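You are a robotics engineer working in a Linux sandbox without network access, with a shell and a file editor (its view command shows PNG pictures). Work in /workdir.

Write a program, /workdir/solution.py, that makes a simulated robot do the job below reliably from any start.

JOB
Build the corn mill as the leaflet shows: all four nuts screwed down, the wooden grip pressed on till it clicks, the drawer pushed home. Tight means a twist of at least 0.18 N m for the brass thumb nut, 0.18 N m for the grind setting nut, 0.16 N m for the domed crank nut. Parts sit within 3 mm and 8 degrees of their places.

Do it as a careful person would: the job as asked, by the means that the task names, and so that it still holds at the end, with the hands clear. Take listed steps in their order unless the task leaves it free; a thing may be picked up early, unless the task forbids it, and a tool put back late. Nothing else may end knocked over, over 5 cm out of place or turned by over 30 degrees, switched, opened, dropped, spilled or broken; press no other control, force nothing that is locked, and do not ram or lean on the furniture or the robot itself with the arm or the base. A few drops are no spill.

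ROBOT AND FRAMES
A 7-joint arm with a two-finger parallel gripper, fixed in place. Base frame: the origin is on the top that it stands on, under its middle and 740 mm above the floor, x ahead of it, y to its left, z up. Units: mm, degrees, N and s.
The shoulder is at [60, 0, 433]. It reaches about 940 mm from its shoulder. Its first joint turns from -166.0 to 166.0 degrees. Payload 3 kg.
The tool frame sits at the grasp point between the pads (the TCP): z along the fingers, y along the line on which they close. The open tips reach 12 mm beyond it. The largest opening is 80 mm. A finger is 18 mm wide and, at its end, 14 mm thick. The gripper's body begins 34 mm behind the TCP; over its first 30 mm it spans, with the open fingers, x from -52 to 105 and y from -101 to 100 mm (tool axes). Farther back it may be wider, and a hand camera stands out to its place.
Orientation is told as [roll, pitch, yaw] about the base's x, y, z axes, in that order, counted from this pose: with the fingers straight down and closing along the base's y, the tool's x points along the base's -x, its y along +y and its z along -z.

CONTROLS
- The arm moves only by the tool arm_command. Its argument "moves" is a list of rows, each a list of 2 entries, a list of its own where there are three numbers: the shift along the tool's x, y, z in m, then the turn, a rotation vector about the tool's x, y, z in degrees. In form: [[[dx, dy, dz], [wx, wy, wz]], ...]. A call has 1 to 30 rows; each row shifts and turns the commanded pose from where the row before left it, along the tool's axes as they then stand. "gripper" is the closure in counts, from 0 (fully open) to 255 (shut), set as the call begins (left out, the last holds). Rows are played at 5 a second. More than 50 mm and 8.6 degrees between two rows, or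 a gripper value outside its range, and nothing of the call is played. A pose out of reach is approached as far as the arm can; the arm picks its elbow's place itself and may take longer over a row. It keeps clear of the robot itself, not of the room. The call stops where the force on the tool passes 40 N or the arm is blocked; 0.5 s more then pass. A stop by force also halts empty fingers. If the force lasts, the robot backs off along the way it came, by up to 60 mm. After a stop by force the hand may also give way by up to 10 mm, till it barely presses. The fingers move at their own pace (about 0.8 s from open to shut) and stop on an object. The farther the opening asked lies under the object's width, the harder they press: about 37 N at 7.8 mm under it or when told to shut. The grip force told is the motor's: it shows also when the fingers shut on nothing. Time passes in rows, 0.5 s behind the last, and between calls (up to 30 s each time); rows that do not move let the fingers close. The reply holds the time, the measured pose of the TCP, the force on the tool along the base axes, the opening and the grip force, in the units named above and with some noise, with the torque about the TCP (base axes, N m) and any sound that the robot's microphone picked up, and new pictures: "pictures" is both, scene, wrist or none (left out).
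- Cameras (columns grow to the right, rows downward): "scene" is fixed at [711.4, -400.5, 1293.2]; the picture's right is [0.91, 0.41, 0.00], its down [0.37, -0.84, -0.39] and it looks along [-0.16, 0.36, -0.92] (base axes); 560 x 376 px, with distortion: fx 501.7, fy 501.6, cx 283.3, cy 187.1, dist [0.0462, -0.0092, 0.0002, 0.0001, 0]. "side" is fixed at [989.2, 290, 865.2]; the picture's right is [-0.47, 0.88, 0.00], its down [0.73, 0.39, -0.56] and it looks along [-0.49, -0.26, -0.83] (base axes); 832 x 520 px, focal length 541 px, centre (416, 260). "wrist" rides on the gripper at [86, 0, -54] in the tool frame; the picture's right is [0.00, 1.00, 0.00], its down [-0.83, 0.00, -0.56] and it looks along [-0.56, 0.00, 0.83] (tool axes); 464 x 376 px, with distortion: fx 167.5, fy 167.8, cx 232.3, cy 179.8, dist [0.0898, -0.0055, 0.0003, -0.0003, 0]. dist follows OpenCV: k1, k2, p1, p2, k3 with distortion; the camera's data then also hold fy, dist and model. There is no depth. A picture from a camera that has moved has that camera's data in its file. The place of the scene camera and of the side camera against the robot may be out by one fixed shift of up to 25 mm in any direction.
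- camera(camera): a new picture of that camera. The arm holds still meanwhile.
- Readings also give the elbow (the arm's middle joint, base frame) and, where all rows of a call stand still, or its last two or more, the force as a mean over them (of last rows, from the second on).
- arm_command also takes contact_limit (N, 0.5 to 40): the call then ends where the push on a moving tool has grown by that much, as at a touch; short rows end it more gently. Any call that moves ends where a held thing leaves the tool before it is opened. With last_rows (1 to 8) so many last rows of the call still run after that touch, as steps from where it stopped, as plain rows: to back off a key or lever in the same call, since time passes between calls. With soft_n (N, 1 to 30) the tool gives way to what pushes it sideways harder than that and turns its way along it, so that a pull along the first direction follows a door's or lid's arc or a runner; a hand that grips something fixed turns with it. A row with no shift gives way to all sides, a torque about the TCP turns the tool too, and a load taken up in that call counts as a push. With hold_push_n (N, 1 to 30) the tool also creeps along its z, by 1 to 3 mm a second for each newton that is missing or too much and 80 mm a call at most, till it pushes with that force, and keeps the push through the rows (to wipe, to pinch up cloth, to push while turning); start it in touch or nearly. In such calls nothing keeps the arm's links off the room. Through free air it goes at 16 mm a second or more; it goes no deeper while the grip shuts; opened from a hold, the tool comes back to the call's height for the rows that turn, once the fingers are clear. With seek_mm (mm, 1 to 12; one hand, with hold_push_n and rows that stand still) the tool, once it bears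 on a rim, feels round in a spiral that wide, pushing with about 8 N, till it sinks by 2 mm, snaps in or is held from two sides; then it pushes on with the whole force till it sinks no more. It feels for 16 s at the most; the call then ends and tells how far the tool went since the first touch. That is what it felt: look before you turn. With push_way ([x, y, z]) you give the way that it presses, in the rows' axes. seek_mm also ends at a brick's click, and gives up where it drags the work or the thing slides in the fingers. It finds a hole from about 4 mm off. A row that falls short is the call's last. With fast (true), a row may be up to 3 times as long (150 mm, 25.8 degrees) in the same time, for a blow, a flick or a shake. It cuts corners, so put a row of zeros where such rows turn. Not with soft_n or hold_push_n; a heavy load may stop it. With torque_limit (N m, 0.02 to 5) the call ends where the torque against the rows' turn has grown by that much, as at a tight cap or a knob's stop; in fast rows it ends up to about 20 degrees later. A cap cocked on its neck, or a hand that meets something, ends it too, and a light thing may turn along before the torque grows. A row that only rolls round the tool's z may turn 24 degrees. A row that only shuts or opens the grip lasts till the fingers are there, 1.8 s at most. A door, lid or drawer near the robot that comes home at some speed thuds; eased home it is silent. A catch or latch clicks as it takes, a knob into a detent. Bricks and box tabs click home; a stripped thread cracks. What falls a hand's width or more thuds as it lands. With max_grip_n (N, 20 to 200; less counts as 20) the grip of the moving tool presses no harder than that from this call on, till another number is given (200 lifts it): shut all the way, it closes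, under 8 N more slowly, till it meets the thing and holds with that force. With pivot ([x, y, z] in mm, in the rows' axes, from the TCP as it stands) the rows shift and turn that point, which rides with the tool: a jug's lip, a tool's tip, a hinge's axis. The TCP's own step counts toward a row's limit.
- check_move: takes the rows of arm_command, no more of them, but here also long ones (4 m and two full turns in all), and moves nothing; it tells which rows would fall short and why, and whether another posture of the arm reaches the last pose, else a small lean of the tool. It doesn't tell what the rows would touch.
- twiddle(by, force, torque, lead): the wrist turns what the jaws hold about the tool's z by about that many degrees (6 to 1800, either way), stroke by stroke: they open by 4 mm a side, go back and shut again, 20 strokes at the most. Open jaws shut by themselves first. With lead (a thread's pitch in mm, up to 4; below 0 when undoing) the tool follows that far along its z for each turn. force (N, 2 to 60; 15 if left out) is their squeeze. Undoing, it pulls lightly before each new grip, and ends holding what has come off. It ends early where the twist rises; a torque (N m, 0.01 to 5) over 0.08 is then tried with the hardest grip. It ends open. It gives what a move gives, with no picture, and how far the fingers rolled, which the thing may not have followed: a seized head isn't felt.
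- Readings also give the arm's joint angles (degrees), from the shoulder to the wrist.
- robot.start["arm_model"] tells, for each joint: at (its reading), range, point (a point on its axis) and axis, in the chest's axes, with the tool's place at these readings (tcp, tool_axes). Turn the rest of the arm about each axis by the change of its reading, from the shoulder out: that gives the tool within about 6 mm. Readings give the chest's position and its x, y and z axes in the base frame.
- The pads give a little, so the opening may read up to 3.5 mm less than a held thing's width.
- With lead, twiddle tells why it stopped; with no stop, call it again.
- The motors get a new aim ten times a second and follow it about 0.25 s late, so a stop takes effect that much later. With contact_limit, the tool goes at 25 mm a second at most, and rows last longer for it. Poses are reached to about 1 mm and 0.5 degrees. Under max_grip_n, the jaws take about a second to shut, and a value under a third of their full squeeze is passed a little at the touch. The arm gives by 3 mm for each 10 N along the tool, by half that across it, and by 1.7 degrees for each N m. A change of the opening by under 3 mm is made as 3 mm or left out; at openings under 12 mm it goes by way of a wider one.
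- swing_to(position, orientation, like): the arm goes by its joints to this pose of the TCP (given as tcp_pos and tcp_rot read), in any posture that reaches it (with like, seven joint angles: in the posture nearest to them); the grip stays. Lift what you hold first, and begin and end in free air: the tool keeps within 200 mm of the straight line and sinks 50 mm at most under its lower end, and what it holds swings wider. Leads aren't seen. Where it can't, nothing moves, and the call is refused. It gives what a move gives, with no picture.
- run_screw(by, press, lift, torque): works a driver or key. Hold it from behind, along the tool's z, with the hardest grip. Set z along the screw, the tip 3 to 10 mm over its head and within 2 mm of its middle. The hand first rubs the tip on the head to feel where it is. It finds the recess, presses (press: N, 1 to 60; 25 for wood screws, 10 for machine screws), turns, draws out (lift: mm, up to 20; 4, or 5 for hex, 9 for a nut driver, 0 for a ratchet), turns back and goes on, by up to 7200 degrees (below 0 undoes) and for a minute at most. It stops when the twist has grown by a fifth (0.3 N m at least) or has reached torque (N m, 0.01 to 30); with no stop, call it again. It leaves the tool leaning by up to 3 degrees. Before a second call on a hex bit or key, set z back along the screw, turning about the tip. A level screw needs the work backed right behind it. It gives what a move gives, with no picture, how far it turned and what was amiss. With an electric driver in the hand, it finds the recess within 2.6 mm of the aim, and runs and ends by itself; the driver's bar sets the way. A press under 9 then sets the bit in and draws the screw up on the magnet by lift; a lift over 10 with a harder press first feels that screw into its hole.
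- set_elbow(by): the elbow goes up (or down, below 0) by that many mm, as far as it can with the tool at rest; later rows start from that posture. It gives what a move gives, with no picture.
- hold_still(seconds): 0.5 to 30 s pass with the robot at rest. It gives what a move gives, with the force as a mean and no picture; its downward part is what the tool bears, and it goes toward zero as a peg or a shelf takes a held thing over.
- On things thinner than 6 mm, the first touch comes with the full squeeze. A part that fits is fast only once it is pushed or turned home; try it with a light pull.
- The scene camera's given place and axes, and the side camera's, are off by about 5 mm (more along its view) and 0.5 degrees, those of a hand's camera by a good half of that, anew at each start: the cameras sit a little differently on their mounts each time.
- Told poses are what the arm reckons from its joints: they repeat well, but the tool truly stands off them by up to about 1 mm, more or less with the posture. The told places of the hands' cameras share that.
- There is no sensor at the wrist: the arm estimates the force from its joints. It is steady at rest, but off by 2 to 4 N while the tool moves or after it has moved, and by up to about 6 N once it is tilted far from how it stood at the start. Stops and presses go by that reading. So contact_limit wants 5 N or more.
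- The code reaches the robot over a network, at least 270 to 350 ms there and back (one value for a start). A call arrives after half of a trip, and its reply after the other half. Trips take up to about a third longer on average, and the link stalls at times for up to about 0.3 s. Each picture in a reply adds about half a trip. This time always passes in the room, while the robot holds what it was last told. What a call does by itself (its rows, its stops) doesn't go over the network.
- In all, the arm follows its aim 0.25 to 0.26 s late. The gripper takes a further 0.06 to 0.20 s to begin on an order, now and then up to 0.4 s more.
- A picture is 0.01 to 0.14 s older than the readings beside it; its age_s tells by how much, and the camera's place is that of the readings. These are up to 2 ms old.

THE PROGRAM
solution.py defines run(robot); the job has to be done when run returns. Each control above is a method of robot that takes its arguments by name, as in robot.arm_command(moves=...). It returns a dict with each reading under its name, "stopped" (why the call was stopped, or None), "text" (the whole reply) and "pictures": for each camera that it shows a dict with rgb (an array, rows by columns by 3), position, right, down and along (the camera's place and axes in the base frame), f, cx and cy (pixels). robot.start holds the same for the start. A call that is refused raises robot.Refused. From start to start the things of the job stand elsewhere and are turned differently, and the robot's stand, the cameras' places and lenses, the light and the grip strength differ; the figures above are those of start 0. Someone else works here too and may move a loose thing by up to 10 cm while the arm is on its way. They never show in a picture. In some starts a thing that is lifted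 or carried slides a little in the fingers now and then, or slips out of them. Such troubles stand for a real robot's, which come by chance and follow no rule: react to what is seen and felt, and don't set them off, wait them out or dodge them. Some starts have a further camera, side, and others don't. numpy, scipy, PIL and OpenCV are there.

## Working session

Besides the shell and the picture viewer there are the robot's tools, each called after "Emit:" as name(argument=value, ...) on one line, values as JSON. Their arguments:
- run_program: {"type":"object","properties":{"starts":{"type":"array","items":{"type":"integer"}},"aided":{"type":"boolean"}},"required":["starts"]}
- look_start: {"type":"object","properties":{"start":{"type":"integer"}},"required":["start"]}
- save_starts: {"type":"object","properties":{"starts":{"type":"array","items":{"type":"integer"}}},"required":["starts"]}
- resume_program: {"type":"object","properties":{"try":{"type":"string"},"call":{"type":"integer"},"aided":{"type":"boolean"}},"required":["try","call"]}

Start 0 reads:
time_s: 0.0
tcp_pos: [517.3, 213.6, 298.1]
tcp_rot: [0.0, 0.0, 0.0]
wrist_force: [0.0, 0.0, 0.0]
moment: [0.0, 0.0, 0.0]
gripper_width: 80.0
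grasp_force: 0.0
joint angles: [24.3, 3.9, 0.8, 135.4, -0.1, 40.7, 25.1]
elbow: [153.9, 44.0, 742.9]
chest position: [-0.0, 0.2, 433.0]
chest axes: [[1.0, 0.0001, 0.0], [-0.0001, 1.0, 0.0], [0.0, 0.0, 1.0]]
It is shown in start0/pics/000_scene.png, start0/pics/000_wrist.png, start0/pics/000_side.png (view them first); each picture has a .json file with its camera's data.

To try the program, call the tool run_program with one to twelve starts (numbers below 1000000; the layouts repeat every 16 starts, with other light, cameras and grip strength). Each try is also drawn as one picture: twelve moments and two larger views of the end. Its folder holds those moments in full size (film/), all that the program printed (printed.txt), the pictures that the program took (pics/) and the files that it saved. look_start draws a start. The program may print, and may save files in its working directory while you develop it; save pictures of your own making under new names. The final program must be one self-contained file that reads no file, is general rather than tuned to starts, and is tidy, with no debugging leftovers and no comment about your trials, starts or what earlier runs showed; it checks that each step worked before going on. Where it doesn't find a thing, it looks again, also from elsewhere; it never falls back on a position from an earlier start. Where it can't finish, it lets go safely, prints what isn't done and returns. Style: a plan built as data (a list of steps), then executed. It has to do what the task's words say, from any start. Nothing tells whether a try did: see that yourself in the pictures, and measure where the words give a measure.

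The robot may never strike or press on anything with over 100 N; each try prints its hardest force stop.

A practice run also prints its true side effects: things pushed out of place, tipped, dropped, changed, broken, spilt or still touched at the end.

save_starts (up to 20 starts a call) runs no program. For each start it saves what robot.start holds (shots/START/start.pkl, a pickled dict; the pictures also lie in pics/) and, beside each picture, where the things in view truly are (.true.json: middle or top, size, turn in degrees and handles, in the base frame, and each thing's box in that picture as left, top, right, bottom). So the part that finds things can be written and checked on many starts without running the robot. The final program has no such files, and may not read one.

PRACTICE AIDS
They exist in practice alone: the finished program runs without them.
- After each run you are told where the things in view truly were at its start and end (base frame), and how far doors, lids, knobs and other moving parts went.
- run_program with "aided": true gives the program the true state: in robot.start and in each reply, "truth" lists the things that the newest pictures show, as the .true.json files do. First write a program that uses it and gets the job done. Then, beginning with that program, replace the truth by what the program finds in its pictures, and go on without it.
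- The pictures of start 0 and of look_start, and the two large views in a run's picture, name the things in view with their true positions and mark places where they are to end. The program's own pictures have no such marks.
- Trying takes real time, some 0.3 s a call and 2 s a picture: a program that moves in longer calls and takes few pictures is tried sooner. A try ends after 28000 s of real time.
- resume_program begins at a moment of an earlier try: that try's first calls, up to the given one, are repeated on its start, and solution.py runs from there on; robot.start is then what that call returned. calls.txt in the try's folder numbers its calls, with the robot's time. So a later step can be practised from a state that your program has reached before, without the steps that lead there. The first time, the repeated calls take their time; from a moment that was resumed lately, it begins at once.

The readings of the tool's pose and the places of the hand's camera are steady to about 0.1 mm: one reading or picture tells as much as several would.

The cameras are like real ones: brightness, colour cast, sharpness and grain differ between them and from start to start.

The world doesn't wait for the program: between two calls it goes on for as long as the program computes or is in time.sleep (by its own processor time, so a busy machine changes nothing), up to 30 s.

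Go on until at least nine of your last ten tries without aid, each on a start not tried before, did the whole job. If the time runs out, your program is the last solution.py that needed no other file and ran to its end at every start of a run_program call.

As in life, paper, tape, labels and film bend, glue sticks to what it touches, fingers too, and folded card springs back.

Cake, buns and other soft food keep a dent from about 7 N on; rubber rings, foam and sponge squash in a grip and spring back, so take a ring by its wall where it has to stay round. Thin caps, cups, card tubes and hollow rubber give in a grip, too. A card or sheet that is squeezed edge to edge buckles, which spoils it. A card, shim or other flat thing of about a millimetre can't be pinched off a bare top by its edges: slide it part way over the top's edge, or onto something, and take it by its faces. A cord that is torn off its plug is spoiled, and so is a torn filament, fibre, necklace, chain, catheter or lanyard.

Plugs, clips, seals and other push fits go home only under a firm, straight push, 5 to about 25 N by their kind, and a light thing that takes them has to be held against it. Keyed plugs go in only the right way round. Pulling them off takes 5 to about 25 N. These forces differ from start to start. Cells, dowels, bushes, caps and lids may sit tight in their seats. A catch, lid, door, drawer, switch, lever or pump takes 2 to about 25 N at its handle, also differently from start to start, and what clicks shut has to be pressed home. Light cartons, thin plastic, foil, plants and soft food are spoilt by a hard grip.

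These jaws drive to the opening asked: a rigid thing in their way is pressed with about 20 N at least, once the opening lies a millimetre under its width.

```bash
cd /workdir; ls -laR . | head -50; for f in start0/pics/*.json; do echo $f; cat $f; echo; done; nproc; free -g; python3 -V; pip list 2>/dev/null
```

```text
.:
total 16
drwxr-xr-x  4 agent agent 4096 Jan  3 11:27 .
drwxr-xr-x 22 root  root  4096 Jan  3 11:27 ..
drwxr-xr-x  2 agent agent 4096 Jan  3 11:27 pics
drwxr-xr-x  3 agent agent 4096 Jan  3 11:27 start0

./pics:
total 8
drwxr-xr-x 2 agent agent 4096 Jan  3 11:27 .
drwxr-xr-x 4 agent agent 4096 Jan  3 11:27 ..

./start0:
total 12
drwxr-xr-x 3 agent agent 4096 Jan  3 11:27 .
drwxr-xr-x 4 agent agent 4096 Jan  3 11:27 ..
drwxr-xr-x 2 agent agent 4096 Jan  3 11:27 pics

./start0/pics:
total 1220
drwxr-xr-x 2 agent agent   4096 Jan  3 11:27 .
drwxr-xr-x 3 agent agent   4096 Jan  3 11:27 ..
-rw-r--r-- 1 agent agent    272 Jan  1  1970 000_scene.json
-rw-r--r-- 1 agent agent 311019 Jan  1  1970 000_scene.png
-rw-r--r-- 1 agent agent    194 Jan  1  1970 000_side.json
-rw-r--r-- 1 agent agent 686627 Jan  1  1970 000_side.png
-rw-r--r-- 1 agent agent    271 Jan  1  1970 000_wrist.json
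-rw-r--r-- 1 agent agent 228657 Jan  1  1970 000_wrist.png
start0/pics/000_scene.json
{"position": [711.4, -400.5, 1293.2], "right": [0.9134, 0.407, 0.0], "down": [0.3747, -0.8408, -0.3907], "along": [-0.159, 0.3569, -0.9205], "f": 501.7, "cx": 283.3, "cy": 187.1, "fy": 501.6, "dist": [0.0462, -0.0092, 0.0002, 0.0001, 0], "model": "radial", "age_s": 0.127}
start0/pics/000_side.json
{"position": [989.2, 290.0, 865.2], "right": [-0.4676, 0.884, 0.0], "down": [0.7327, 0.3876, -0.5594], "along": [-0.4945, -0.2616, -0.8289], "f": 541.3, "cx": 416.0, "cy": 260.0, "age_s": 0.123}
start0/pics/000_wrist.json
{"position": [430.4, 214.1, 351.0], "right": [-0.0006, 1.0, 0.001], "down": [0.8272, -0.0002, 0.5619], "along": [0.5619, 0.0012, -0.8272], "f": 167.5, "cx": 232.3, "cy": 179.8, "fy": 167.8, "dist": [0.0898, -0.0055, 0.0003, -0.0003, 0], "model": "radial", "age_s": 0.114}
2
               total        used        free      shared  buff/cache   available
Mem:               3           0           3           0           0           3
Swap:              0           0           0
Python 3.13.15
```

View /workdir/start0/pics/000_scene.png

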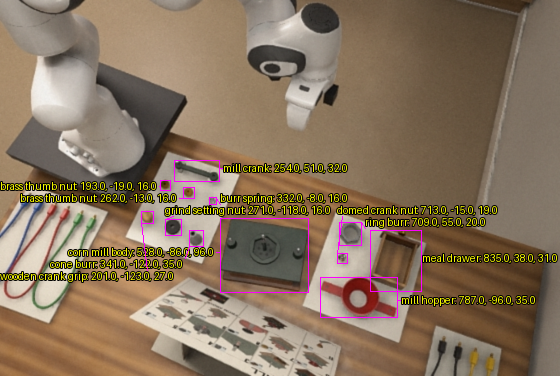

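View /workdir/start0/pics/000_wrist.png

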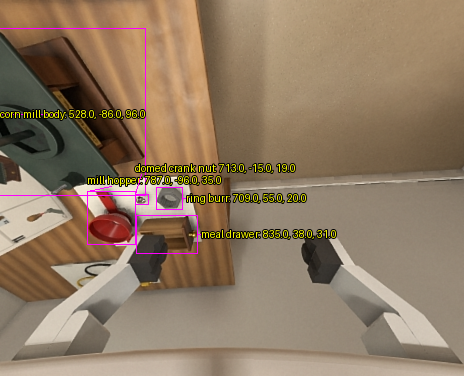

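View /workdir/start0/pics/000_side.png

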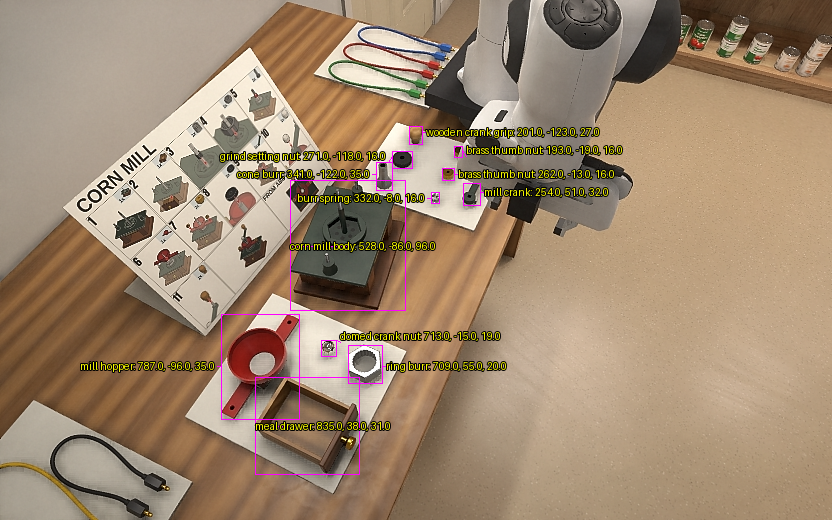

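Emit:
save_starts(starts=[0,1,2,3,4,5,6,7,8,9,10,11,12,13,14,15])

```text
shots/0: start.pkl, pics/000_scene.true.json, pics/000_wrist.true.json, pics/000_side.true.json
shots/1: start.pkl, pics/000_scene.true.json, pics/000_wrist.true.json, pics/000_side.true.json
shots/2: start.pkl, pics/000_scene.true.json, pics/000_wrist.true.json, pics/000_side.true.json
shots/3: start.pkl, pics/000_scene.true.json, pics/000_wrist.true.json, pics/000_side.true.json
shots/4: start.pkl, pics/000_scene.true.json, pics/000_wrist.true.json, pics/000_side.true.json
shots/5: start.pkl, pics/000_scene.true.json, pics/000_wrist.true.json, pics/000_side.true.json
shots/6: start.pkl, pics/000_scene.true.json, pics/000_wrist.true.json, pics/000_side.true.json
shots/7: start.pkl, pics/000_scene.true.json, pics/000_wrist.true.json, pics/000_side.true.json
shots/8: start.pkl, pics/000_scene.true.json, pics/000_wrist.true.json, pics/000_side.true.json
shots/9: start.pkl, pics/000_scene.true.json, pics/000_wrist.true.json, pics/000_side.true.json
shots/10: start.pkl, pics/000_scene.true.json, pics/000_wrist.true.json, pics/000_side.true.json
shots/11: start.pkl, pics/000_scene.true.json, pics/000_wrist.true.json, pics/000_side.true.json
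shots/12: start.pkl, pics/000_scene.true.json, pics/000_wrist.true.json, pics/000_side.true.json
shots/13: start.pkl, pics/000_scene.true.json, pics/000_wrist.true.json, pics/000_side.true.json
shots/14: start.pkl, pics/000_scene.true.json, pics/000_wrist.true.json, pics/000_side.true.json
shots/15: start.pkl, pics/000_scene.true.json, pics/000_wrist.true.json, pics/000_side.true.json
```

Emit:
look_start(start=1)

```text
time_s: 0.0
tcp_pos: [342.4, -318.7, 353.8]
tcp_rot: [0.0, 0.0, 0.0]
wrist_force: [0.0, 0.0, 0.0]
moment: [0.0, 0.0, 0.0]
gripper_width: 80.1
grasp_force: 0.1
joint angles: [-47.8, -14.8, -0.7, 147.3, -0.2, 47.4, -48.3]
elbow: [59.0, 0.1, 759.8]
chest position: [0.1, -0.2, 432.9]
chest axes: [[1.0, 0.0003, 0.0], [-0.0003, 1.0, 0.0], [0.0, 0.0, 1.0]]
pictures: runs/002_start1/pics/000_scene.png, runs/002_start1/pics/000_wrist.png, runs/002_start1/pics/000_side.png
```

```bash
cd /workdir; ls -R shots/0 shots/1 runs; cat shots/0/pics/000_scene.true.json; echo; cat shots/0/pics/000_side.true.json; python3 -c "
import pickle
s=pickle.load(open('shots/0/start.pkl','rb'))
for k,v in s.items():
    if k=='pictures':
        for c,p in v.items(): print(c,{a:(b.shape if hasattr(b,'shape') and b.ndim==3 else b) for a,b in p.items()})
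    else: print(k,repr(v))
"; python3 -c "import cv2,numpy,scipy,PIL;print(cv2.__version__,numpy.__version__,scipy.__version__,PIL.__version__)"; python3 -c "import matplotlib"; python3 -c "import torch"; python3 -c "import sklearn"; which gcc g++ cc
```

```text
runs:
002_start1

runs/002_start1:
pics

runs/002_start1/pics:
000_scene.json
000_scene.png
000_side.json
000_side.png
000_wrist.json
000_wrist.png

shots/0:
pics
start.pkl

shots/0/pics:
000_scene.json
000_scene.png
000_scene.true.json
000_side.json
000_side.png
000_side.true.json
000_wrist.json
000_wrist.png
000_wrist.true.json

shots/1:
pics
start.pkl

shots/1/pics:
000_scene.json
000_scene.png
000_scene.true.json
000_side.json
000_side.png
000_side.true.json
000_wrist.json
000_wrist.png
000_wrist.true.json
{"time_s": 0.0, "things": [{"name": "corn mill body", "centre": [528.0, -86.0, 96.0], "size": [200.0, 160.0, 192.0], "yaw": -165.0, "tilt": 0, "foot_top_z": [0.0, 193.0], "box": [220, 218, 308, 292]}, {"name": "meal drawer", "centre": [835.0, 38.0, 31.0], "size": [100.0, 144.0, 46.0], "yaw": -177.0, "tilt": 0, "foot_top_z": [8.0, 54.0], "box": [370, 230, 421, 291]}, {"name": "burr spring", "centre": [332.0, -8.0, 16.0], "size": [18.0, 18.0, 16.0], "yaw": -176.0, "tilt": 0, "foot_top_z": [8.0, 24.0], "box": [209, 197, 216, 204]}, {"name": "ring burr", "centre": [709.0, 55.0, 20.0], "size": [52.0, 60.0, 24.0], "yaw": -177.0, "tilt": 0, "foot_top_z": [8.0, 32.0], "box": [339, 222, 361, 245]}, {"name": "cone burr", "centre": [341.0, -122.0, 35.0], "size": [35.0, 33.0, 54.0], "yaw": -176.0, "tilt": 0, "foot_top_z": [8.0, 62.0], "box": [189, 230, 203, 246]}, {"name": "mill hopper", "centre": [787.0, -96.0, 35.0], "size": [192.0, 92.0, 42.0], "yaw": -177.0, "tilt": 0, "foot_top_z": [14.0, 56.0], "box": [320, 277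, 397, 317]}, {"name": "mill crank", "centre": [254.0, 51.0, 32.0], "size": [129.0, 26.0, 28.0], "yaw": -176.0, "tilt": 0, "foot_top_z": [18.0, 46.0], "box": [174, 160, 219, 181]}, {"name": "brass thumb nut", "centre": [262.0, -13.0, 16.0], "size": [26.0, 26.0, 16.0], "yaw": -176.0, "tilt": 0, "foot_top_z": [8.0, 24.0], "box": [183, 187, 194, 198]}, {"name": "brass thumb nut", "centre": [193.0, -19.0, 16.0], "size": [26.0, 26.0, 16.0], "yaw": -176.0, "tilt": 0, "foot_top_z": [8.0, 24.0], "box": [160, 180, 170, 190]}, {"name": "grind setting nut", "centre": [271.0, -118.0, 16.0], "size": [42.0, 42.0, 15.0], "yaw": -176.0, "tilt": 0, "foot_top_z": [8.0, 23.0], "box": [165, 219, 181, 235]}, {"name": "domed crank nut", "centre": [713.0, -15.0, 19.0], "size": [24.0, 24.0, 22.0], "yaw": -177.0, "tilt": 0, "foot_top_z": [8.0, 31.0], "box": [337, 253, 347, 263]}, {"name": "wooden crank grip", "centre": [201.0, -123.0, 27.0], "size": [28.0, 28.0, 38.0], "yaw": -176.0, "tilt": 0, "foot_top_z": [8.0, 47.0], "box": [141, 211, 153, 223]}]}
{"time_s": 0.0, "things": [{"name": "corn mill body", "centre": [528.0, -86.0, 96.0], "size": [200.0, 160.0, 192.0], "yaw": -165.0, "tilt": 0, "foot_top_z": [0.0, 193.0], "box": [290, 180, 405, 310]}, {"name": "meal drawer", "centre": [835.0, 38.0, 31.0], "size": [100.0, 144.0, 46.0], "yaw": -177.0, "tilt": 0, "foot_top_z": [8.0, 54.0], "box": [255, 377, 359, 474]}, {"name": "burr spring", "centre": [332.0, -8.0, 16.0], "size": [18.0, 18.0, 16.0], "yaw": -176.0, "tilt": 0, "foot_top_z": [8.0, 24.0], "box": [431, 192, 439, 203]}, {"name": "ring burr", "centre": [709.0, 55.0, 20.0], "size": [52.0, 60.0, 24.0], "yaw": -177.0, "tilt": 0, "foot_top_z": [8.0, 32.0], "box": [348, 345, 382, 383]}, {"name": "cone burr", "centre": [341.0, -122.0, 35.0], "size":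 [35.0, 33.0, 54.0], "yaw": -176.0, "tilt": 0, "foot_top_z": [8.0, 62.0], "box": [376, 162, 392, 190]}, {"name": "mill hopper", "centre": [787.0, -96.0, 35.0], "size": [192.0, 92.0, 42.0], "yaw": -177.0, "tilt": 0, "foot_top_z": [14.0, 56.0], "box": [221, 314, 299, 419]}, {"name": "mill crank", "centre": [254.0, 51.0, 32.0], "size": [129.0, 26.0, 28.0], "yaw": -176.0, "tilt": 0, "foot_top_z": [18.0, 46.0], "box": [463, 183, 480, 205]}, {"name": "brass thumb nut", "centre": [262.0, -13.0, 16.0], "size": [26.0, 26.0, 16.0], "yaw": -176.0, "tilt": 0, "foot_top_z": [8.0, 24.0], "box": [442, 168, 454, 180]}, {"name": "brass thumb nut", "centre": [193.0, -19.0, 16.0], "size": [26.0, 26.0, 16.0], "yaw": -176.0, "tilt": 0, "foot_top_z": [8.0, 24.0], "box": [454, 146, 462, 157]}, {"name": "grind setting nut", "centre": [271.0, -118.0, 16.0], "size": [42.0, 42.0, 15.0], "yaw": -176.0, "tilt": 0, "foot_top_z": [8.0, 23.0], "box": [392, 151, 412, 168]}, {"name": "domed crank nut", "centre": [713.0, -15.0, 19.0], "size": [24.0, 24.0, 22.0], "yaw": -177.0, "tilt": 0, "foot_top_z": [8.0, 31.0], "box": [321, 340, 336, 356]}, {"name": "wooden crank grip", "centre": [201.0, -123.0, 27.0], "size": [28.0, 28.0, 38.0], "yaw": -176.0, "tilt": 0, "foot_top_z": [8.0, 47.0], "box": [409, 126, 422, 144]}]}stopped None
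text 'time_s: 0.0\ntcp_pos: [517.3, 213.6, 298.1]\ntcp_rot: [0.0, 0.0, 0.0]\nwrist_force: [0.0, 0.0, 0.0]\nmoment: [0.0, 0.0, 0.0]\ngripper_width: 80.0\ngrasp_force: 0.0\njoint angles: [24.3, 3.9, 0.8, 135.4, -0.1, 40.7, 25.1]\nelbow: [153.9, 44.0, 742.9]\nchest position: [-0.0, 0.2, 433.0]\nchest axes: [[1.0, 0.0001, 0.0], [-0.0001, 1.0, 0.0], [0.0, 0.0, 1.0]]'
time_s 0.0
tcp_pos [517.3, 213.6, 298.1]
tcp_rot [0.0, 0.0, 0.0]
wrist_force [0.0, 0.0, 0.0]
moment [0.0, 0.0, 0.0]
gripper_width 80.0
grasp_force 0.0
joint angles [24.3, 3.9, 0.8, 135.4, -0.1, 40.7, 25.1]
elbow [153.9, 44.0, 742.9]
chest position [-0.0, 0.2, 433.0]
chest axes [[1.0, 0.0001, 0.0], [-0.0001, 1.0, 0.0], [0.0, 0.0, 1.0]]
scene {'position': array([ 711.4, -400.5, 1293.2]), 'right': array([0.9134, 0.407 , 0.    ]), 'down': array([ 0.3747, -0.8408, -0.3907]), 'along': array([-0.159 ,  0.3569, -0.9205]), 'f': 501.7, 'cx': 283.3, 'cy': 187.1, 'fy': 501.6, 'dist': array([ 0.0462, -0.0092,  0.0002,  0.0001,  0.    ]), 'model': 'radial', 'age_s': 0.127, 'rgb': (376, 560, 3)}
wrist {'position': array([430.4, 214.1, 351. ]), 'right': array([-6.e-04,  1.e+00,  1.e-03]), 'down': array([ 8.272e-01, -2.000e-04,  5.619e-01]), 'along': array([ 0.5619,  0.0012, -0.8272]), 'f': 167.5, 'cx': 232.3, 'cy': 179.8, 'fy': 167.8, 'dist': array([ 0.0898, -0.0055,  0.0003, -0.0003,  0.    ]), 'model': 'radial', 'age_s': 0.114, 'rgb': (376, 464, 3)}
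side {'position': array([989.2, 290. , 865.2]), 'right': array([-0.4676,  0.884 ,  0.    ]), 'down': array([ 0.7327,  0.3876, -0.5594]), 'along': array([-0.4945, -0.2616, -0.8289]), 'f': 541.3, 'cx': 416.0, 'cy': 260.0, 'age_s': 0.123, 'rgb': (520, 832, 3)}
arm_model {'at': [24.28, 3.93, 0.76, 135.41, -0.09, 40.68, 25.11], 'range': [[-164.0, 164.0], [-99.0, 99.0], [-164.0, 164.0], [6.0, 174.0], [-164.0, 164.0], [-33.0, 179.0], [-209.0, 119.0]], 'point': [[60.0, 0.0, 0.0], [60.0, 0.0, 0.0], [79.8, 8.9, 315.3], [154.3, 43.7, 309.6], [437.7, 176.3, 72.1], [437.7, 176.3, 72.1], [517.3, 213.6, -34.9]], 'axis': [[0.0, 0.0, 1.0], [-0.4111, 0.9116, 0.0], [0.0625, 0.0282, 0.9976], [-0.4231, 0.9061, 0.0009], [0.5901, 0.2763, -0.7586], [-0.4243, 0.9055, -0.0002], [-0.0002, -0.0002, -1.0]], 'slides': [False, False, False, False, False, False, False], 'tcp': [517.3, 213.6, -134.9], 'tool_axes': [[-1.0, 0.0001, 0.0002], [0.0001, 1.0, -0.0002], [-0.0002, -0.0002, -1.0]]}
4.12.0 2.3.5 1.16.1 12.3.0Traceback (most recent call last):
  File "<string>", line 1, in <module>
    import matplotlib
ModuleNotFoundError: No module named 'matplotlib'
Traceback (most recent call last):
  File "<string>", line 1, in <module>
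    import torch
ModuleNotFoundError: No module named 'torch'
Traceback (most recent call last):
  File "<string>", line 1, in <module>
    import sklearn
ModuleNotFoundError: No module named 'sklearn'
which: no gcc in (/usr/local/sbin:/usr/local/bin:/usr/sbin:/usr/bin:/sbin:/bin)
which: no g++ in (/usr/local/sbin:/usr/local/bin:/usr/sbin:/usr/bin:/sbin:/bin)
which: no cc in (/usr/local/sbin:/usr/local/bin:/usr/sbin:/usr/bin:/sbin:/bin)
```

View /workdir/runs/002_start1/pics/000_side.png

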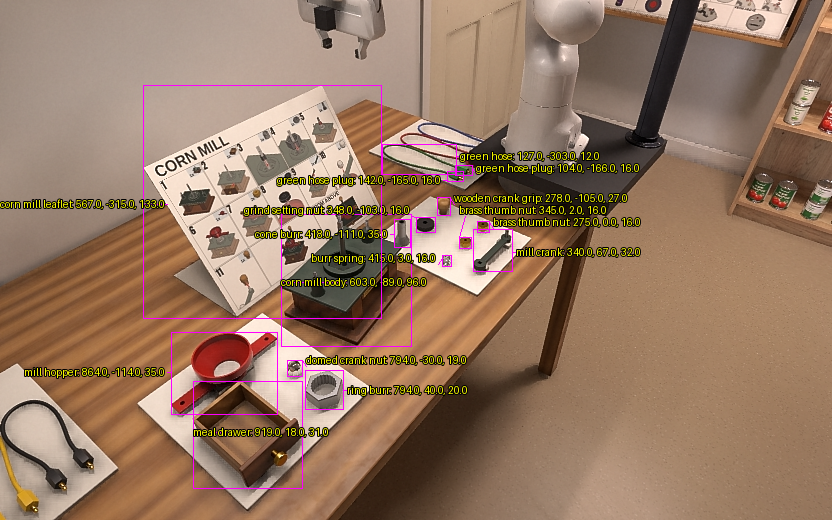

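View /workdir/runs/002_start1/pics/000_scene.png

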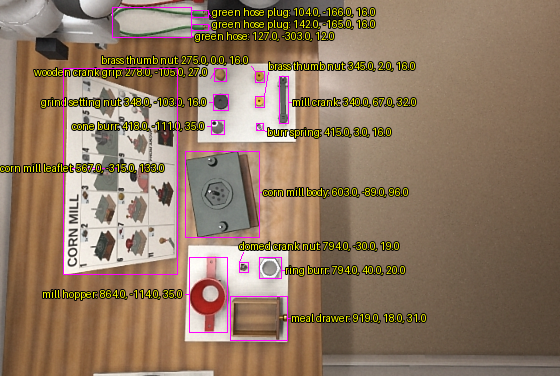

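```bash
cd /workdir; mkdir -p dev; cat > dev/ov.py <<'E'
import pickle,json,numpy as np,cv2
ims=[]
for i in range(16):
    s=pickle.load(open(f'shots/{i}/start.pkl','rb'))
    t={}
    for c in s['pictures']:
        for th in json.load(open(f'shots/{i}/pics/000_{c}.true.json'))['things']:
            t[(th['name'],tuple(th['centre']))]=th
    print(i,s['tcp_pos'],s['tcp_rot'],{c:(p['rgb'].shape[:2],p['f'],list(p['position'].round())) if c!='wrist' else (p['rgb'].shape[:2],p['f']) for c,p in s['pictures'].items()}.__repr__().replace('np.float64',''))
    print('   ',' | '.join(f"{k[0].split()[0]} {k[0].split()[-1]} {int(k[1][0])},{int(k[1][1])},{int(k[1][2])} y{int(v['yaw'])}" for k,v in sorted(t.items())))
    ims.append(cv2.resize(s['pictures']['scene']['rgb'][...,::-1],(480,322)))
    cv2.putText(ims[-1],str(i),(5,20),0,0.7,(0,255,255),2)
cv2.imwrite('dev/ov.png',np.vstack([np.hstack(ims[r*4:r*4+4]) for r in range(4)]))
E
python3 dev/ov.py
```

```text
0 [517.3, 213.6, 298.1] [0.0, 0.0, 0.0] {'scene': ((376, 560), 501.7, [(711.0), (-400.0), (1293.0)]), 'wrist': ((376, 464), 167.5), 'side': ((520, 832), 541.3, [(989.0), (290.0), (865.0)])}
    brass nut 193,-19,16 y-176 | brass nut 262,-13,16 y-176 | burr spring 332,-8,16 y-176 | cone burr 341,-122,35 y-176 | corn body 528,-86,96 y-165 | domed nut 713,-15,19 y-177 | grind nut 271,-118,16 y-176 | meal drawer 835,38,31 y-177 | mill crank 254,51,32 y-176 | mill hopper 787,-96,35 y-177 | ring burr 709,55,20 y-177 | wooden grip 201,-123,27 y-176
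1 [342.4, -318.7, 353.8] [0.0, 0.0, 0.0] {'scene': ((376, 560), 385.4, [(655.0), (81.0), (1072.0)]), 'wrist': ((376, 464), 167.5), 'side': ((520, 832), 541.0, [(1114.0), (482.0), (739.0)])}Traceback (most recent call last):
  File "/workdir/dev/ov.py", line 10, in <module>
    print('   ',' | '.join(f"{k[0].split()[0]} {k[0].split()[-1]} {int(k[1][0])},{int(k[1][1])},{int(k[1][2])} y{int(v['yaw'])}" for k,v in sorted(t.items())))
                ~~~~~~~~~~^^^^^^^^^^^^^^^^^^^^^^^^^^^^^^^^^^^^^^^^^^^^^^^^^^^^^^^^^^^^^^^^^^^^^^^^^^^^^^^^^^^^^^^^^^^^^^^^^^^^^^^^^^^^^^^^^^^^^^^^^^^^^^^^^^^^
  File "/workdir/dev/ov.py", line 10, in <genexpr>
    print('   ',' | '.join(f"{k[0].split()[0]} {k[0].split()[-1]} {int(k[1][0])},{int(k[1][1])},{int(k[1][2])} y{int(v['yaw'])}" for k,v in sorted(t.items())))
                                                                                                                     ~^^^^^^^
KeyError: 'yaw'
```

View /workdir/dev/ov.png

```text
The path /workdir/dev/ov.png does not exist. Please provide a valid path.
```

```bash
cd /workdir; sed -i "s/int(v\['yaw'\])/v.get('yaw')/" dev/ov.py; python3 dev/ov.py
```

```text
0 [517.3, 213.6, 298.1] [0.0, 0.0, 0.0] {'scene': ((376, 560), 501.7, [(711.0), (-400.0), (1293.0)]), 'wrist': ((376, 464), 167.5), 'side': ((520, 832), 541.3, [(989.0), (290.0), (865.0)])}
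    brass nut 193,-19,16 y-176.0 | brass nut 262,-13,16 y-176.0 | burr spring 332,-8,16 y-176.0 | cone burr 341,-122,35 y-176.0 | corn body 528,-86,96 y-165.0 | domed nut 713,-15,19 y-177.0 | grind nut 271,-118,16 y-176.0 | meal drawer 835,38,31 y-177.0 | mill crank 254,51,32 y-176.0 | mill hopper 787,-96,35 y-177.0 | ring burr 709,55,20 y-177.0 | wooden grip 201,-123,27 y-176.0
1 [342.4, -318.7, 353.8] [0.0, 0.0, 0.0] {'scene': ((376, 560), 385.4, [(655.0), (81.0), (1072.0)]), 'wrist': ((376, 464), 167.5), 'side': ((520, 832), 541.0, [(1114.0), (482.0), (739.0)])}
    brass nut 275,0,16 y-179.0 | brass nut 345,2,16 y-179.0 | burr spring 415,3,16 y-179.0 | cone burr 418,-111,35 y-179.0 | corn body 603,-89,96 y-169.0 | corn leaflet 567,-315,133 y-178.0 | domed nut 794,-30,19 y-180.0 | green hose 127,-303,12 yNone | green plug 104,-166,16 y-98.0 | green plug 142,-165,16 y-75.0 | grind nut 348,-103,16 y-179.0 | meal drawer 919,18,31 y-180.0 | mill crank 340,67,32 y-179.0 | mill hopper 864,-114,35 y-180.0 | ring burr 794,40,20 y-180.0 | wooden grip 278,-105,27 y-179.0
2 [107.1, -384.3, 356.0] [0.1, -0.1, -0.3] {'scene': ((376, 560), 375.4, [(436.0), (-225.0), (1025.0)]), 'wrist': ((376, 464), 167.5), 'side': ((520, 832), 659.9, [(338.0), (269.0), (721.0)])}
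    brass nut 95,-171,16 y133.0 | brass nut 143,-222,16 y133.0 | burr spring 191,-274,16 y133.0 | cone burr 107,-352,35 y133.0 | corn body 223,-488,96 y138.0 | corn leaflet 88,-655,133 y133.0 | domed nut 412,-579,19 y141.0 | grind nut 66,-294,16 y133.0 | meal drawer 539,-621,31 y141.0 | mill crank 188,-175,32 y133.0 | mill board 118,-246,9 y133.0 | mill hopper 413,-689,35 y141.0 | ring burr 457,-524,20 y141.0 | wooden grip 19,-243,27 y133.0
3 [274.7, -383.0, 373.6] [0.0, 0.0, 0.0] {'scene': ((376, 560), 501.7, [(47.0), (-551.0), (1354.0)]), 'wrist': ((376, 464), 167.5), 'side': ((520, 832), 568.6, [(949.0), (-543.0), (820.0)])}
    brass nut 100,-166,16 y134.0 | brass nut 148,-217,16 y134.0 | burr spring 196,-267,16 y134.0 | cone burr 113,-347,35 y134.0 | corn body 211,-475,96 y132.0 | corn leaflet 103,-660,133 y135.0 | domed nut 446,-571,19 y119.0 | grind nut 72,-289,16 y134.0 | meal drawer 547,-658,31 y119.0 | mill crank 193,-169,32 y134.0 | mill board 122,-241,9 y134.0 | mill hopper 405,-674,35 y119.0 | ring burr 507,-537,20 y119.0 | wooden grip 23,-238,27 y134.0
4 [460.2, -153.5, 319.3] [0.0, 0.0, 0.0] {'scene': ((376, 560), 416.1, [(566.0), (224.0), (1011.0)]), 'wrist': ((376, 464), 167.5), 'side': ((520, 832), 628.3, [(9.0), (290.0), (730.0)])}
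    brass nut 249,-31,16 y178.0 | brass nut 319,-33,16 y178.0 | burr spring 389,-35,16 y178.0 | cone burr 386,-150,35 y178.0 | corn body 575,-122,96 y-175.0 | corn leaflet 615,-380,133 y-179.0 | domed nut 768,-80,19 y177.0 | grind nut 316,-138,16 y178.0 | meal drawer 895,-40,31 y177.0 | mill crank 318,32,32 y178.0 | mill board 318,-68,9 y178.0 | mill hopper 833,-169,35 y177.0 | ring burr 772,-10,20 y177.0 | wooden grip 246,-136,27 y178.0
5 [484.9, 21.4, 322.7] [-0.1, -0.1, 0.0] {'scene': ((376, 560), 380.3, [(491.0), (-211.0), (1000.0)]), 'wrist': ((376, 464), 167.5), 'side': ((520, 832), 618.9, [(1112.0), (531.0), (644.0)])}
    brass nut 272,-16,16 y180.0 | brass nut 342,-16,16 y180.0 | burr spring 412,-17,16 y180.0 | cone burr 412,-132,35 y180.0 | corn body 574,-125,96 y-177.0 | corn leaflet 549,-349,133 y180.0 | domed nut 785,-40,19 y-177.0 | grind nut 342,-121,16 y180.0 | meal drawer 907,13,31 y-177.0 | mill crank 339,49,32 y180.0 | mill board 342,-51,9 y180.0 | mill hopper 859,-121,35 y-177.0 | ring burr 781,30,20 y-177.0 | wooden grip 272,-121,27 y180.0
6 [433.9, 246.0, 335.3] [0.0, 0.0, -0.1] {'scene': ((376, 560), 386.2, [(745.0), (186.0), (1007.0)]), 'wrist': ((376, 464), 167.5), 'side': ((520, 832), 635.0, [(2.0), (280.0), (729.0)])}
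    brass nut 257,-18,16 y-180.0 | brass nut 327,-17,16 y-180.0 | burr spring 397,-17,16 y-180.0 | cone burr 397,-132,35 y-180.0 | corn body 584,-112,96 y-174.0 | domed nut 772,-34,19 y-180.0 | grind nut 327,-122,16 y-180.0 | meal drawer 896,14,31 y-180.0 | mill crank 323,48,32 y-180.0 | mill hopper 842,-118,35 y-180.0 | ring burr 771,36,20 y-180.0 | wooden grip 257,-123,27 y-180.0
7 [417.7, -294.4, 308.0] [0.0, 0.0, 0.0] {'scene': ((376, 560), 436.6, [(619.0), (262.0), (999.0)]), 'wrist': ((376, 464), 167.5), 'side': ((520, 832), 621.4, [(-10.0), (330.0), (652.0)])}
    brass nut 272,-22,16 y179.0 | brass nut 342,-24,16 y179.0 | burr spring 412,-26,16 y179.0 | cone burr 410,-140,35 y179.0 | corn body 589,-146,96 y-178.0 | corn leaflet 631,-376,133 y-178.0 | domed nut 790,-57,19 y176.0 | green hose 110,-318,12 yNone | green plug 131,-180,16 y-77.0 | grind nut 340,-129,16 y179.0 | meal drawer 918,-19,31 y176.0 | mill crank 340,41,32 y179.0 | mill board 342,-59,9 y179.0 | mill hopper 854,-146,35 y176.0 | ring burr 795,13,20 y176.0 | wooden grip 270,-127,27 y179.0
8 [385.1, -260.9, 317.8] [0.0, 0.0, 0.1] {'scene': ((376, 560), 416.3, [(538.0), (296.0), (992.0)]), 'wrist': ((376, 464), 167.5), 'side': ((520, 832), 714.3, [(1116.0), (502.0), (1152.0)])}
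    brass nut 257,-16,16 y-176.0 | brass nut 327,-11,16 y-176.0 | burr spring 397,-7,16 y-176.0 | cone burr 404,-122,35 y-176.0 | corn body 579,-91,96 y-179.0 | corn leaflet 562,-343,133 y-178.0 | domed nut 764,-23,19 y-176.0 | green hose 120,-324,12 yNone | green plug 129,-185,16 y-72.0 | grind nut 333,-116,16 y-176.0 | meal drawer 885,31,31 y-176.0 | mill crank 319,53,32 y-176.0 | mill board 329,-46,9 y-176.0 | mill hopper 839,-104,35 y-176.0 | ring burr 759,46,20 y-176.0 | wooden grip 264,-121,27 y-176.0
9 [465.3, -137.6, 374.7] [-0.1, -0.2, 0.0] {'scene': ((376, 560), 501.7, [(354.0), (396.0), (1294.0)]), 'wrist': ((376, 464), 167.5), 'side': ((520, 832), 555.3, [(1030.0), (315.0), (858.0)])}
    brass nut 271,-20,16 y179.0 | brass nut 341,-21,16 y179.0 | burr spring 411,-22,16 y179.0 | cone burr 410,-137,35 y179.0 | corn body 582,-116,96 y-171.0 | corn leaflet 556,-363,133 y174.0 | domed nut 782,-67,19 y176.0 | grind nut 340,-126,16 y179.0 | meal drawer 910,-29,31 y176.0 | mill crank 339,44,32 y179.0 | mill board 341,-56,9 y179.0 | mill hopper 846,-157,35 y176.0 | ring burr 787,3,20 y176.0 | wooden grip 270,-125,27 y179.0
10 [319.8, -364.7, 290.8] [0.0, 0.0, 0.0] {'scene': ((376, 560), 501.7, [(-92.0), (-468.0), (1301.0)]), 'wrist': ((376, 464), 167.5), 'side': ((520, 832), 595.0, [(1033.0), (-419.0), (720.0)])}
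    brass nut 102,-160,16 y135.0 | brass nut 151,-210,16 y135.0 | burr spring 201,-259,16 y135.0 | cone burr 120,-341,35 y135.0 | corn body 266,-453,96 y119.0 | corn leaflet 130,-685,133 y137.0 | domed nut 462,-544,19 y132.0 | grind nut 77,-284,16 y135.0 | meal drawer 580,-606,31 y132.0 | mill crank 195,-161,32 y135.0 | mill board 127,-235,9 y135.0 | mill hopper 446,-653,35 y132.0 | mill board 498,-606,7 y132.0 | ring burr 514,-497,20 y132.0 | wooden grip 28,-235,27 y135.0
11 [459.4, 86.7, 308.7] [0.0, 0.0, -0.1] {'scene': ((376, 560), 475.5, [(638.0), (-223.0), (1023.0)]), 'wrist': ((376, 464), 167.5), 'side': ((520, 832), 645.5, [(993.0), (546.0), (708.0)])}
    brass nut 262,-35,16 y-180.0 | brass nut 332,-34,16 y-180.0 | burr spring 402,-34,16 y-180.0 | cone burr 402,-149,35 y-180.0 | corn body 596,-126,96 y177.0 | domed nut 777,-53,19 y-180.0 | grind nut 332,-139,16 y-180.0 | meal drawer 902,-5,31 y-180.0 | mill crank 328,31,32 y-180.0 | mill board 332,-69,9 y-180.0 | mill hopper 847,-137,35 y-180.0 | ring burr 777,17,20 y-180.0 | wooden grip 262,-140,27 y-180.0
12 [-123.2, -497.7, 382.2] [0.0, 0.0, -0.1] {'scene': ((376, 560), 501.7, [(550.0), (-305.0), (1054.0)]), 'wrist': ((376, 464), 167.5), 'side': ((520, 832), 647.7, [(-316.0), (-31.0), (645.0)])}
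    brass nut 112,-222,16 y132.0 | brass nut 158,-274,16 y132.0 | burr spring 205,-327,16 y132.0 | cone burr 119,-403,35 y132.0 | corn body 262,-520,96 y147.0 | corn leaflet 112,-713,133 y127.0 | domed nut 435,-624,19 y131.0 | green hose -215,-304,12 yNone | grind nut 80,-344,16 y132.0 | meal drawer 552,-688,31 y131.0 | mill crank 205,-229,32 y132.0 | mill hopper 417,-733,35 y131.0 | ring burr 488,-578,20 y131.0 | wooden grip 33,-292,27 y132.0
13 [469.0, 124.4, 345.7] [0.0, 0.0, 0.0] {'scene': ((376, 560), 406.3, [(468.0), (-252.0), (987.0)]), 'wrist': ((376, 464), 167.5), 'side': ((520, 832), 555.4, [(1021.0), (313.0), (855.0)])}
    brass nut 249,-46,16 y-176.0 | brass nut 319,-41,16 y-176.0 | burr spring 389,-35,16 y-176.0 | cone burr 397,-150,35 y-176.0 | corn body 576,-117,96 y-164.0 | domed nut 757,-34,19 y-176.0 | grind nut 327,-145,16 y-176.0 | meal drawer 878,22,31 y-176.0 | mill crank 310,24,32 y-176.0 | mill board 321,-76,9 y-176.0 | mill hopper 833,-114,35 y-176.0 | ring burr 752,35,20 y-176.0 | wooden grip 257,-151,27 y-176.0
14 [353.2, -374.9, 306.4] [0.0, 0.0, 0.0] {'scene': ((376, 560), 374.3, [(377.0), (192.0), (1007.0)]), 'wrist': ((376, 464), 167.5), 'side': ((520, 832), 634.3, [(-75.0), (344.0), (612.0)])}
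    brass nut 235,-38,16 y-175.0 | brass nut 305,-33,16 y-175.0 | burr spring 374,-27,16 y-175.0 | cone burr 384,-142,35 y-175.0 | corn body 555,-104,96 y180.0 | corn leaflet 559,-334,133 y-176.0 | domed nut 758,-27,19 y180.0 | green hose 103,-349,12 yNone | green plug 72,-213,16 y-95.0 | green plug 110,-210,16 y-71.0 | grind nut 313,-137,16 y-175.0 | meal drawer 883,20,31 y180.0 | mill crank 296,32,32 y-175.0 | mill hopper 828,-112,35 y180.0 | ring burr 758,43,20 y180.0 | wooden grip 243,-143,27 y-175.0
15 [456.0, -6.3, 303.9] [0.0, 0.0, 0.0] {'scene': ((376, 560), 501.7, [(592.0), (-204.0), (1381.0)]), 'wrist': ((376, 464), 167.5), 'side': ((520, 832), 615.0, [(1090.0), (386.0), (722.0)])}
    brass nut 255,-60,16 y176.0 | brass nut 325,-65,16 y176.0 | burr spring 395,-69,16 y176.0 | cone burr 387,-184,35 y176.0 | corn body 574,-208,96 y-175.0 | domed nut 768,-133,19 y177.0 | grind nut 318,-170,16 y176.0 | meal drawer 896,-93,31 y177.0 | mill crank 326,0,32 y176.0 | mill board 323,-100,9 y176.0 | mill hopper 834,-221,35 y177.0 | ring burr 772,-63,20 y177.0 | wooden grip 248,-165,27 y176.0
```

View /workdir/dev/ov.png

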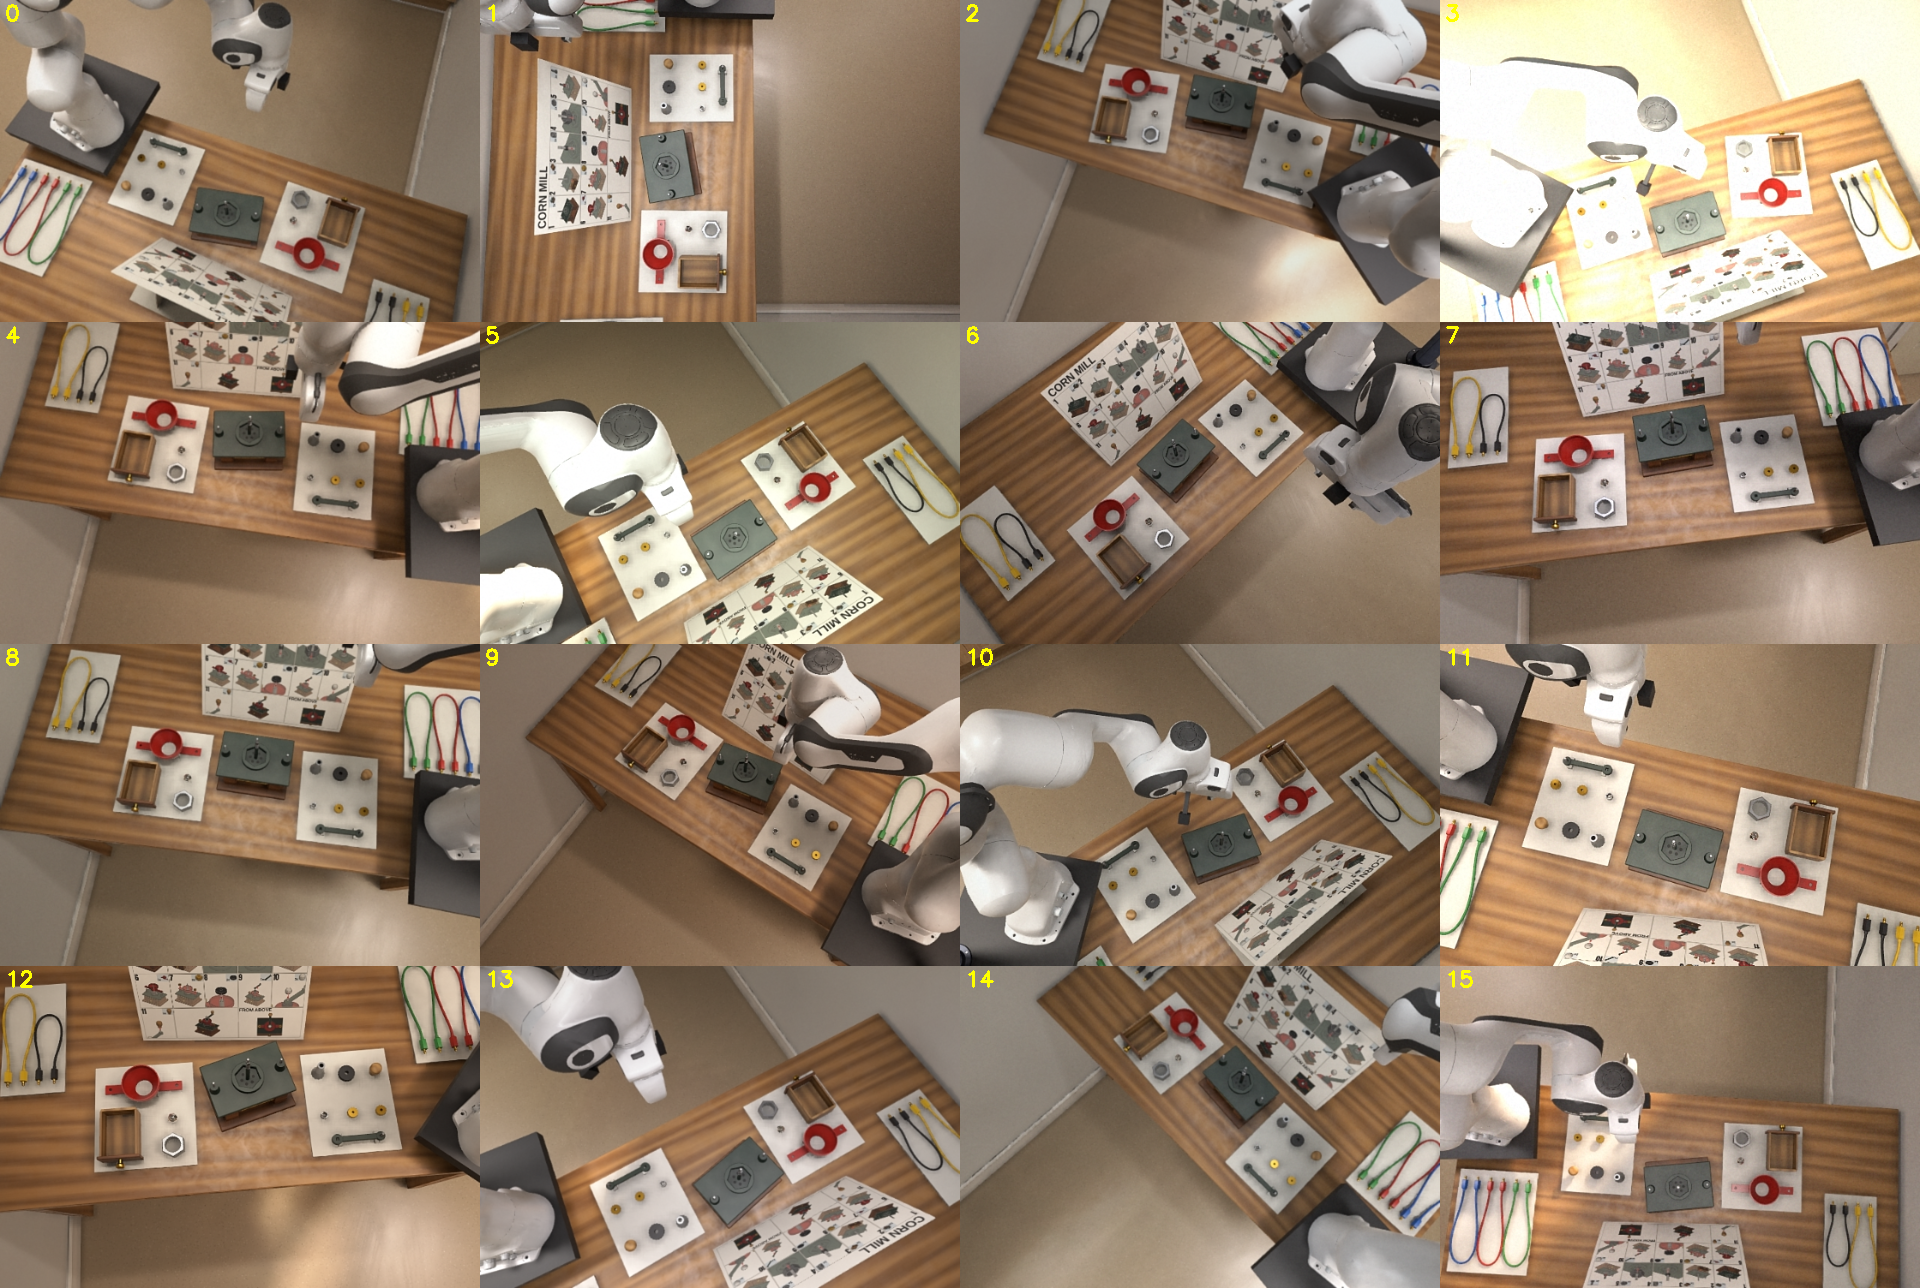

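```bash
cd /workdir; cat > dev/ov2.py <<'E'
import pickle,json,numpy as np,cv2
ims=[]
for i in range(16):
    s=pickle.load(open(f'shots/{i}/start.pkl','rb'))
    ims.append(cv2.resize(s['pictures']['side']['rgb'][...,::-1],(500,312)))
    cv2.putText(ims[-1],str(i),(5,20),0,0.7,(0,255,255),2)
cv2.imwrite('dev/ov.png',np.vstack([np.hstack(ims[r*4:r*4+4]) for r in range(4)]))
E
python3 dev/ov2.py; cat shots/2/pics/000_side.true.json
```

```text
{"time_s": 0.0, "things": [{"name": "corn mill body", "centre": [223.0, -488.0, 96.0], "size": [200.0, 160.0, 192.0], "yaw": 138.0, "tilt": 0, "foot_top_z": [0.0, 193.0], "box": [417, 174, 584, 336]}, {"name": "meal drawer", "centre": [539.0, -621.0, 31.0], "size": [100.0, 144.0, 46.0], "yaw": 141.0, "tilt": 0, "foot_top_z": [8.0, 54.0], "box": [262, 175, 353, 248]}, {"name": "burr spring", "centre": [191.0, -274.0, 16.0], "size": [18.0, 18.0, 16.0], "yaw": 133.0, "tilt": 0, "foot_top_z": [8.0, 24.0], "box": [529, 371, 544, 387]}, {"name": "ring burr", "centre": [457.0, -524.0, 20.0], "size": [52.0, 60.0, 24.0], "yaw": 141.0, "tilt": 0, "foot_top_z": [8.0, 32.0], "box": [332, 237, 369, 270]}, {"name": "cone burr", "centre": [107.0, -352.0, 35.0], "size": [35.0, 33.0, 54.0], "yaw": 133.0, "tilt": 0, "foot_top_z": [8.0, 62.0], "box": [575, 308, 601, 348]}, {"name": "mill hopper", "centre": [413.0, -689.0, 35.0], "size": [192.0, 92.0, 42.0], "yaw": 141.0, "tilt": 0, "foot_top_z": [14.0, 56.0], "box": [339, 162, 428, 219]}, {"name": "mill crank", "centre": [188.0, -175.0, 32.0], "size": [129.0, 26.0, 28.0], "yaw": 133.0, "tilt": 0, "foot_top_z": [18.0, 46.0], "box": [507, 404, 597, 481]}, {"name": "brass thumb nut", "centre": [143.0, -222.0, 16.0], "size": [26.0, 26.0, 16.0], "yaw": 133.0, "tilt": 0, "foot_top_z": [8.0, 24.0], "box":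 [569, 400, 591, 421]}, {"name": "brass thumb nut", "centre": [95.0, -171.0, 16.0], "size": [26.0, 26.0, 16.0], "yaw": 133.0, "tilt": 0, "foot_top_z": [8.0, 24.0]}, {"name": "grind setting nut", "centre": [66.0, -294.0, 16.0], "size": [42.0, 42.0, 15.0], "yaw": 133.0, "tilt": 0, "foot_top_z": [8.0, 23.0], "box": [611, 352, 644, 381]}, {"name": "domed crank nut", "centre": [412.0, -579.0, 19.0], "size": [24.0, 24.0, 22.0], "yaw": 141.0, "tilt": 0, "foot_top_z": [8.0, 31.0], "box": [372, 225, 387, 240]}, {"name": "wooden crank grip", "centre": [19.0, -243.0, 27.0], "size": [28.0, 28.0, 38.0], "yaw": 133.0, "tilt": 0, "foot_top_z": [8.0, 47.0], "box": [664, 377, 690, 408]}, {"name": "mill crank board", "centre": [118.0, -246.0, 9.0], "size": [220.0, 270.0, 18.0], "yaw": 133.0, "tilt": 0, "foot_top_z": [0.0, 18.0], "box": [462, 306, 723, 520]}, {"name": "corn mill leaflet", "centre": [88.0, -655.0, 133.0], "size": [420.0, 193.0, 265.0], "yaw": 133.0, "tilt": 0, "foot_top_z": [0.0, 265.0], "box": [443, 24, 741, 300]}]}
```

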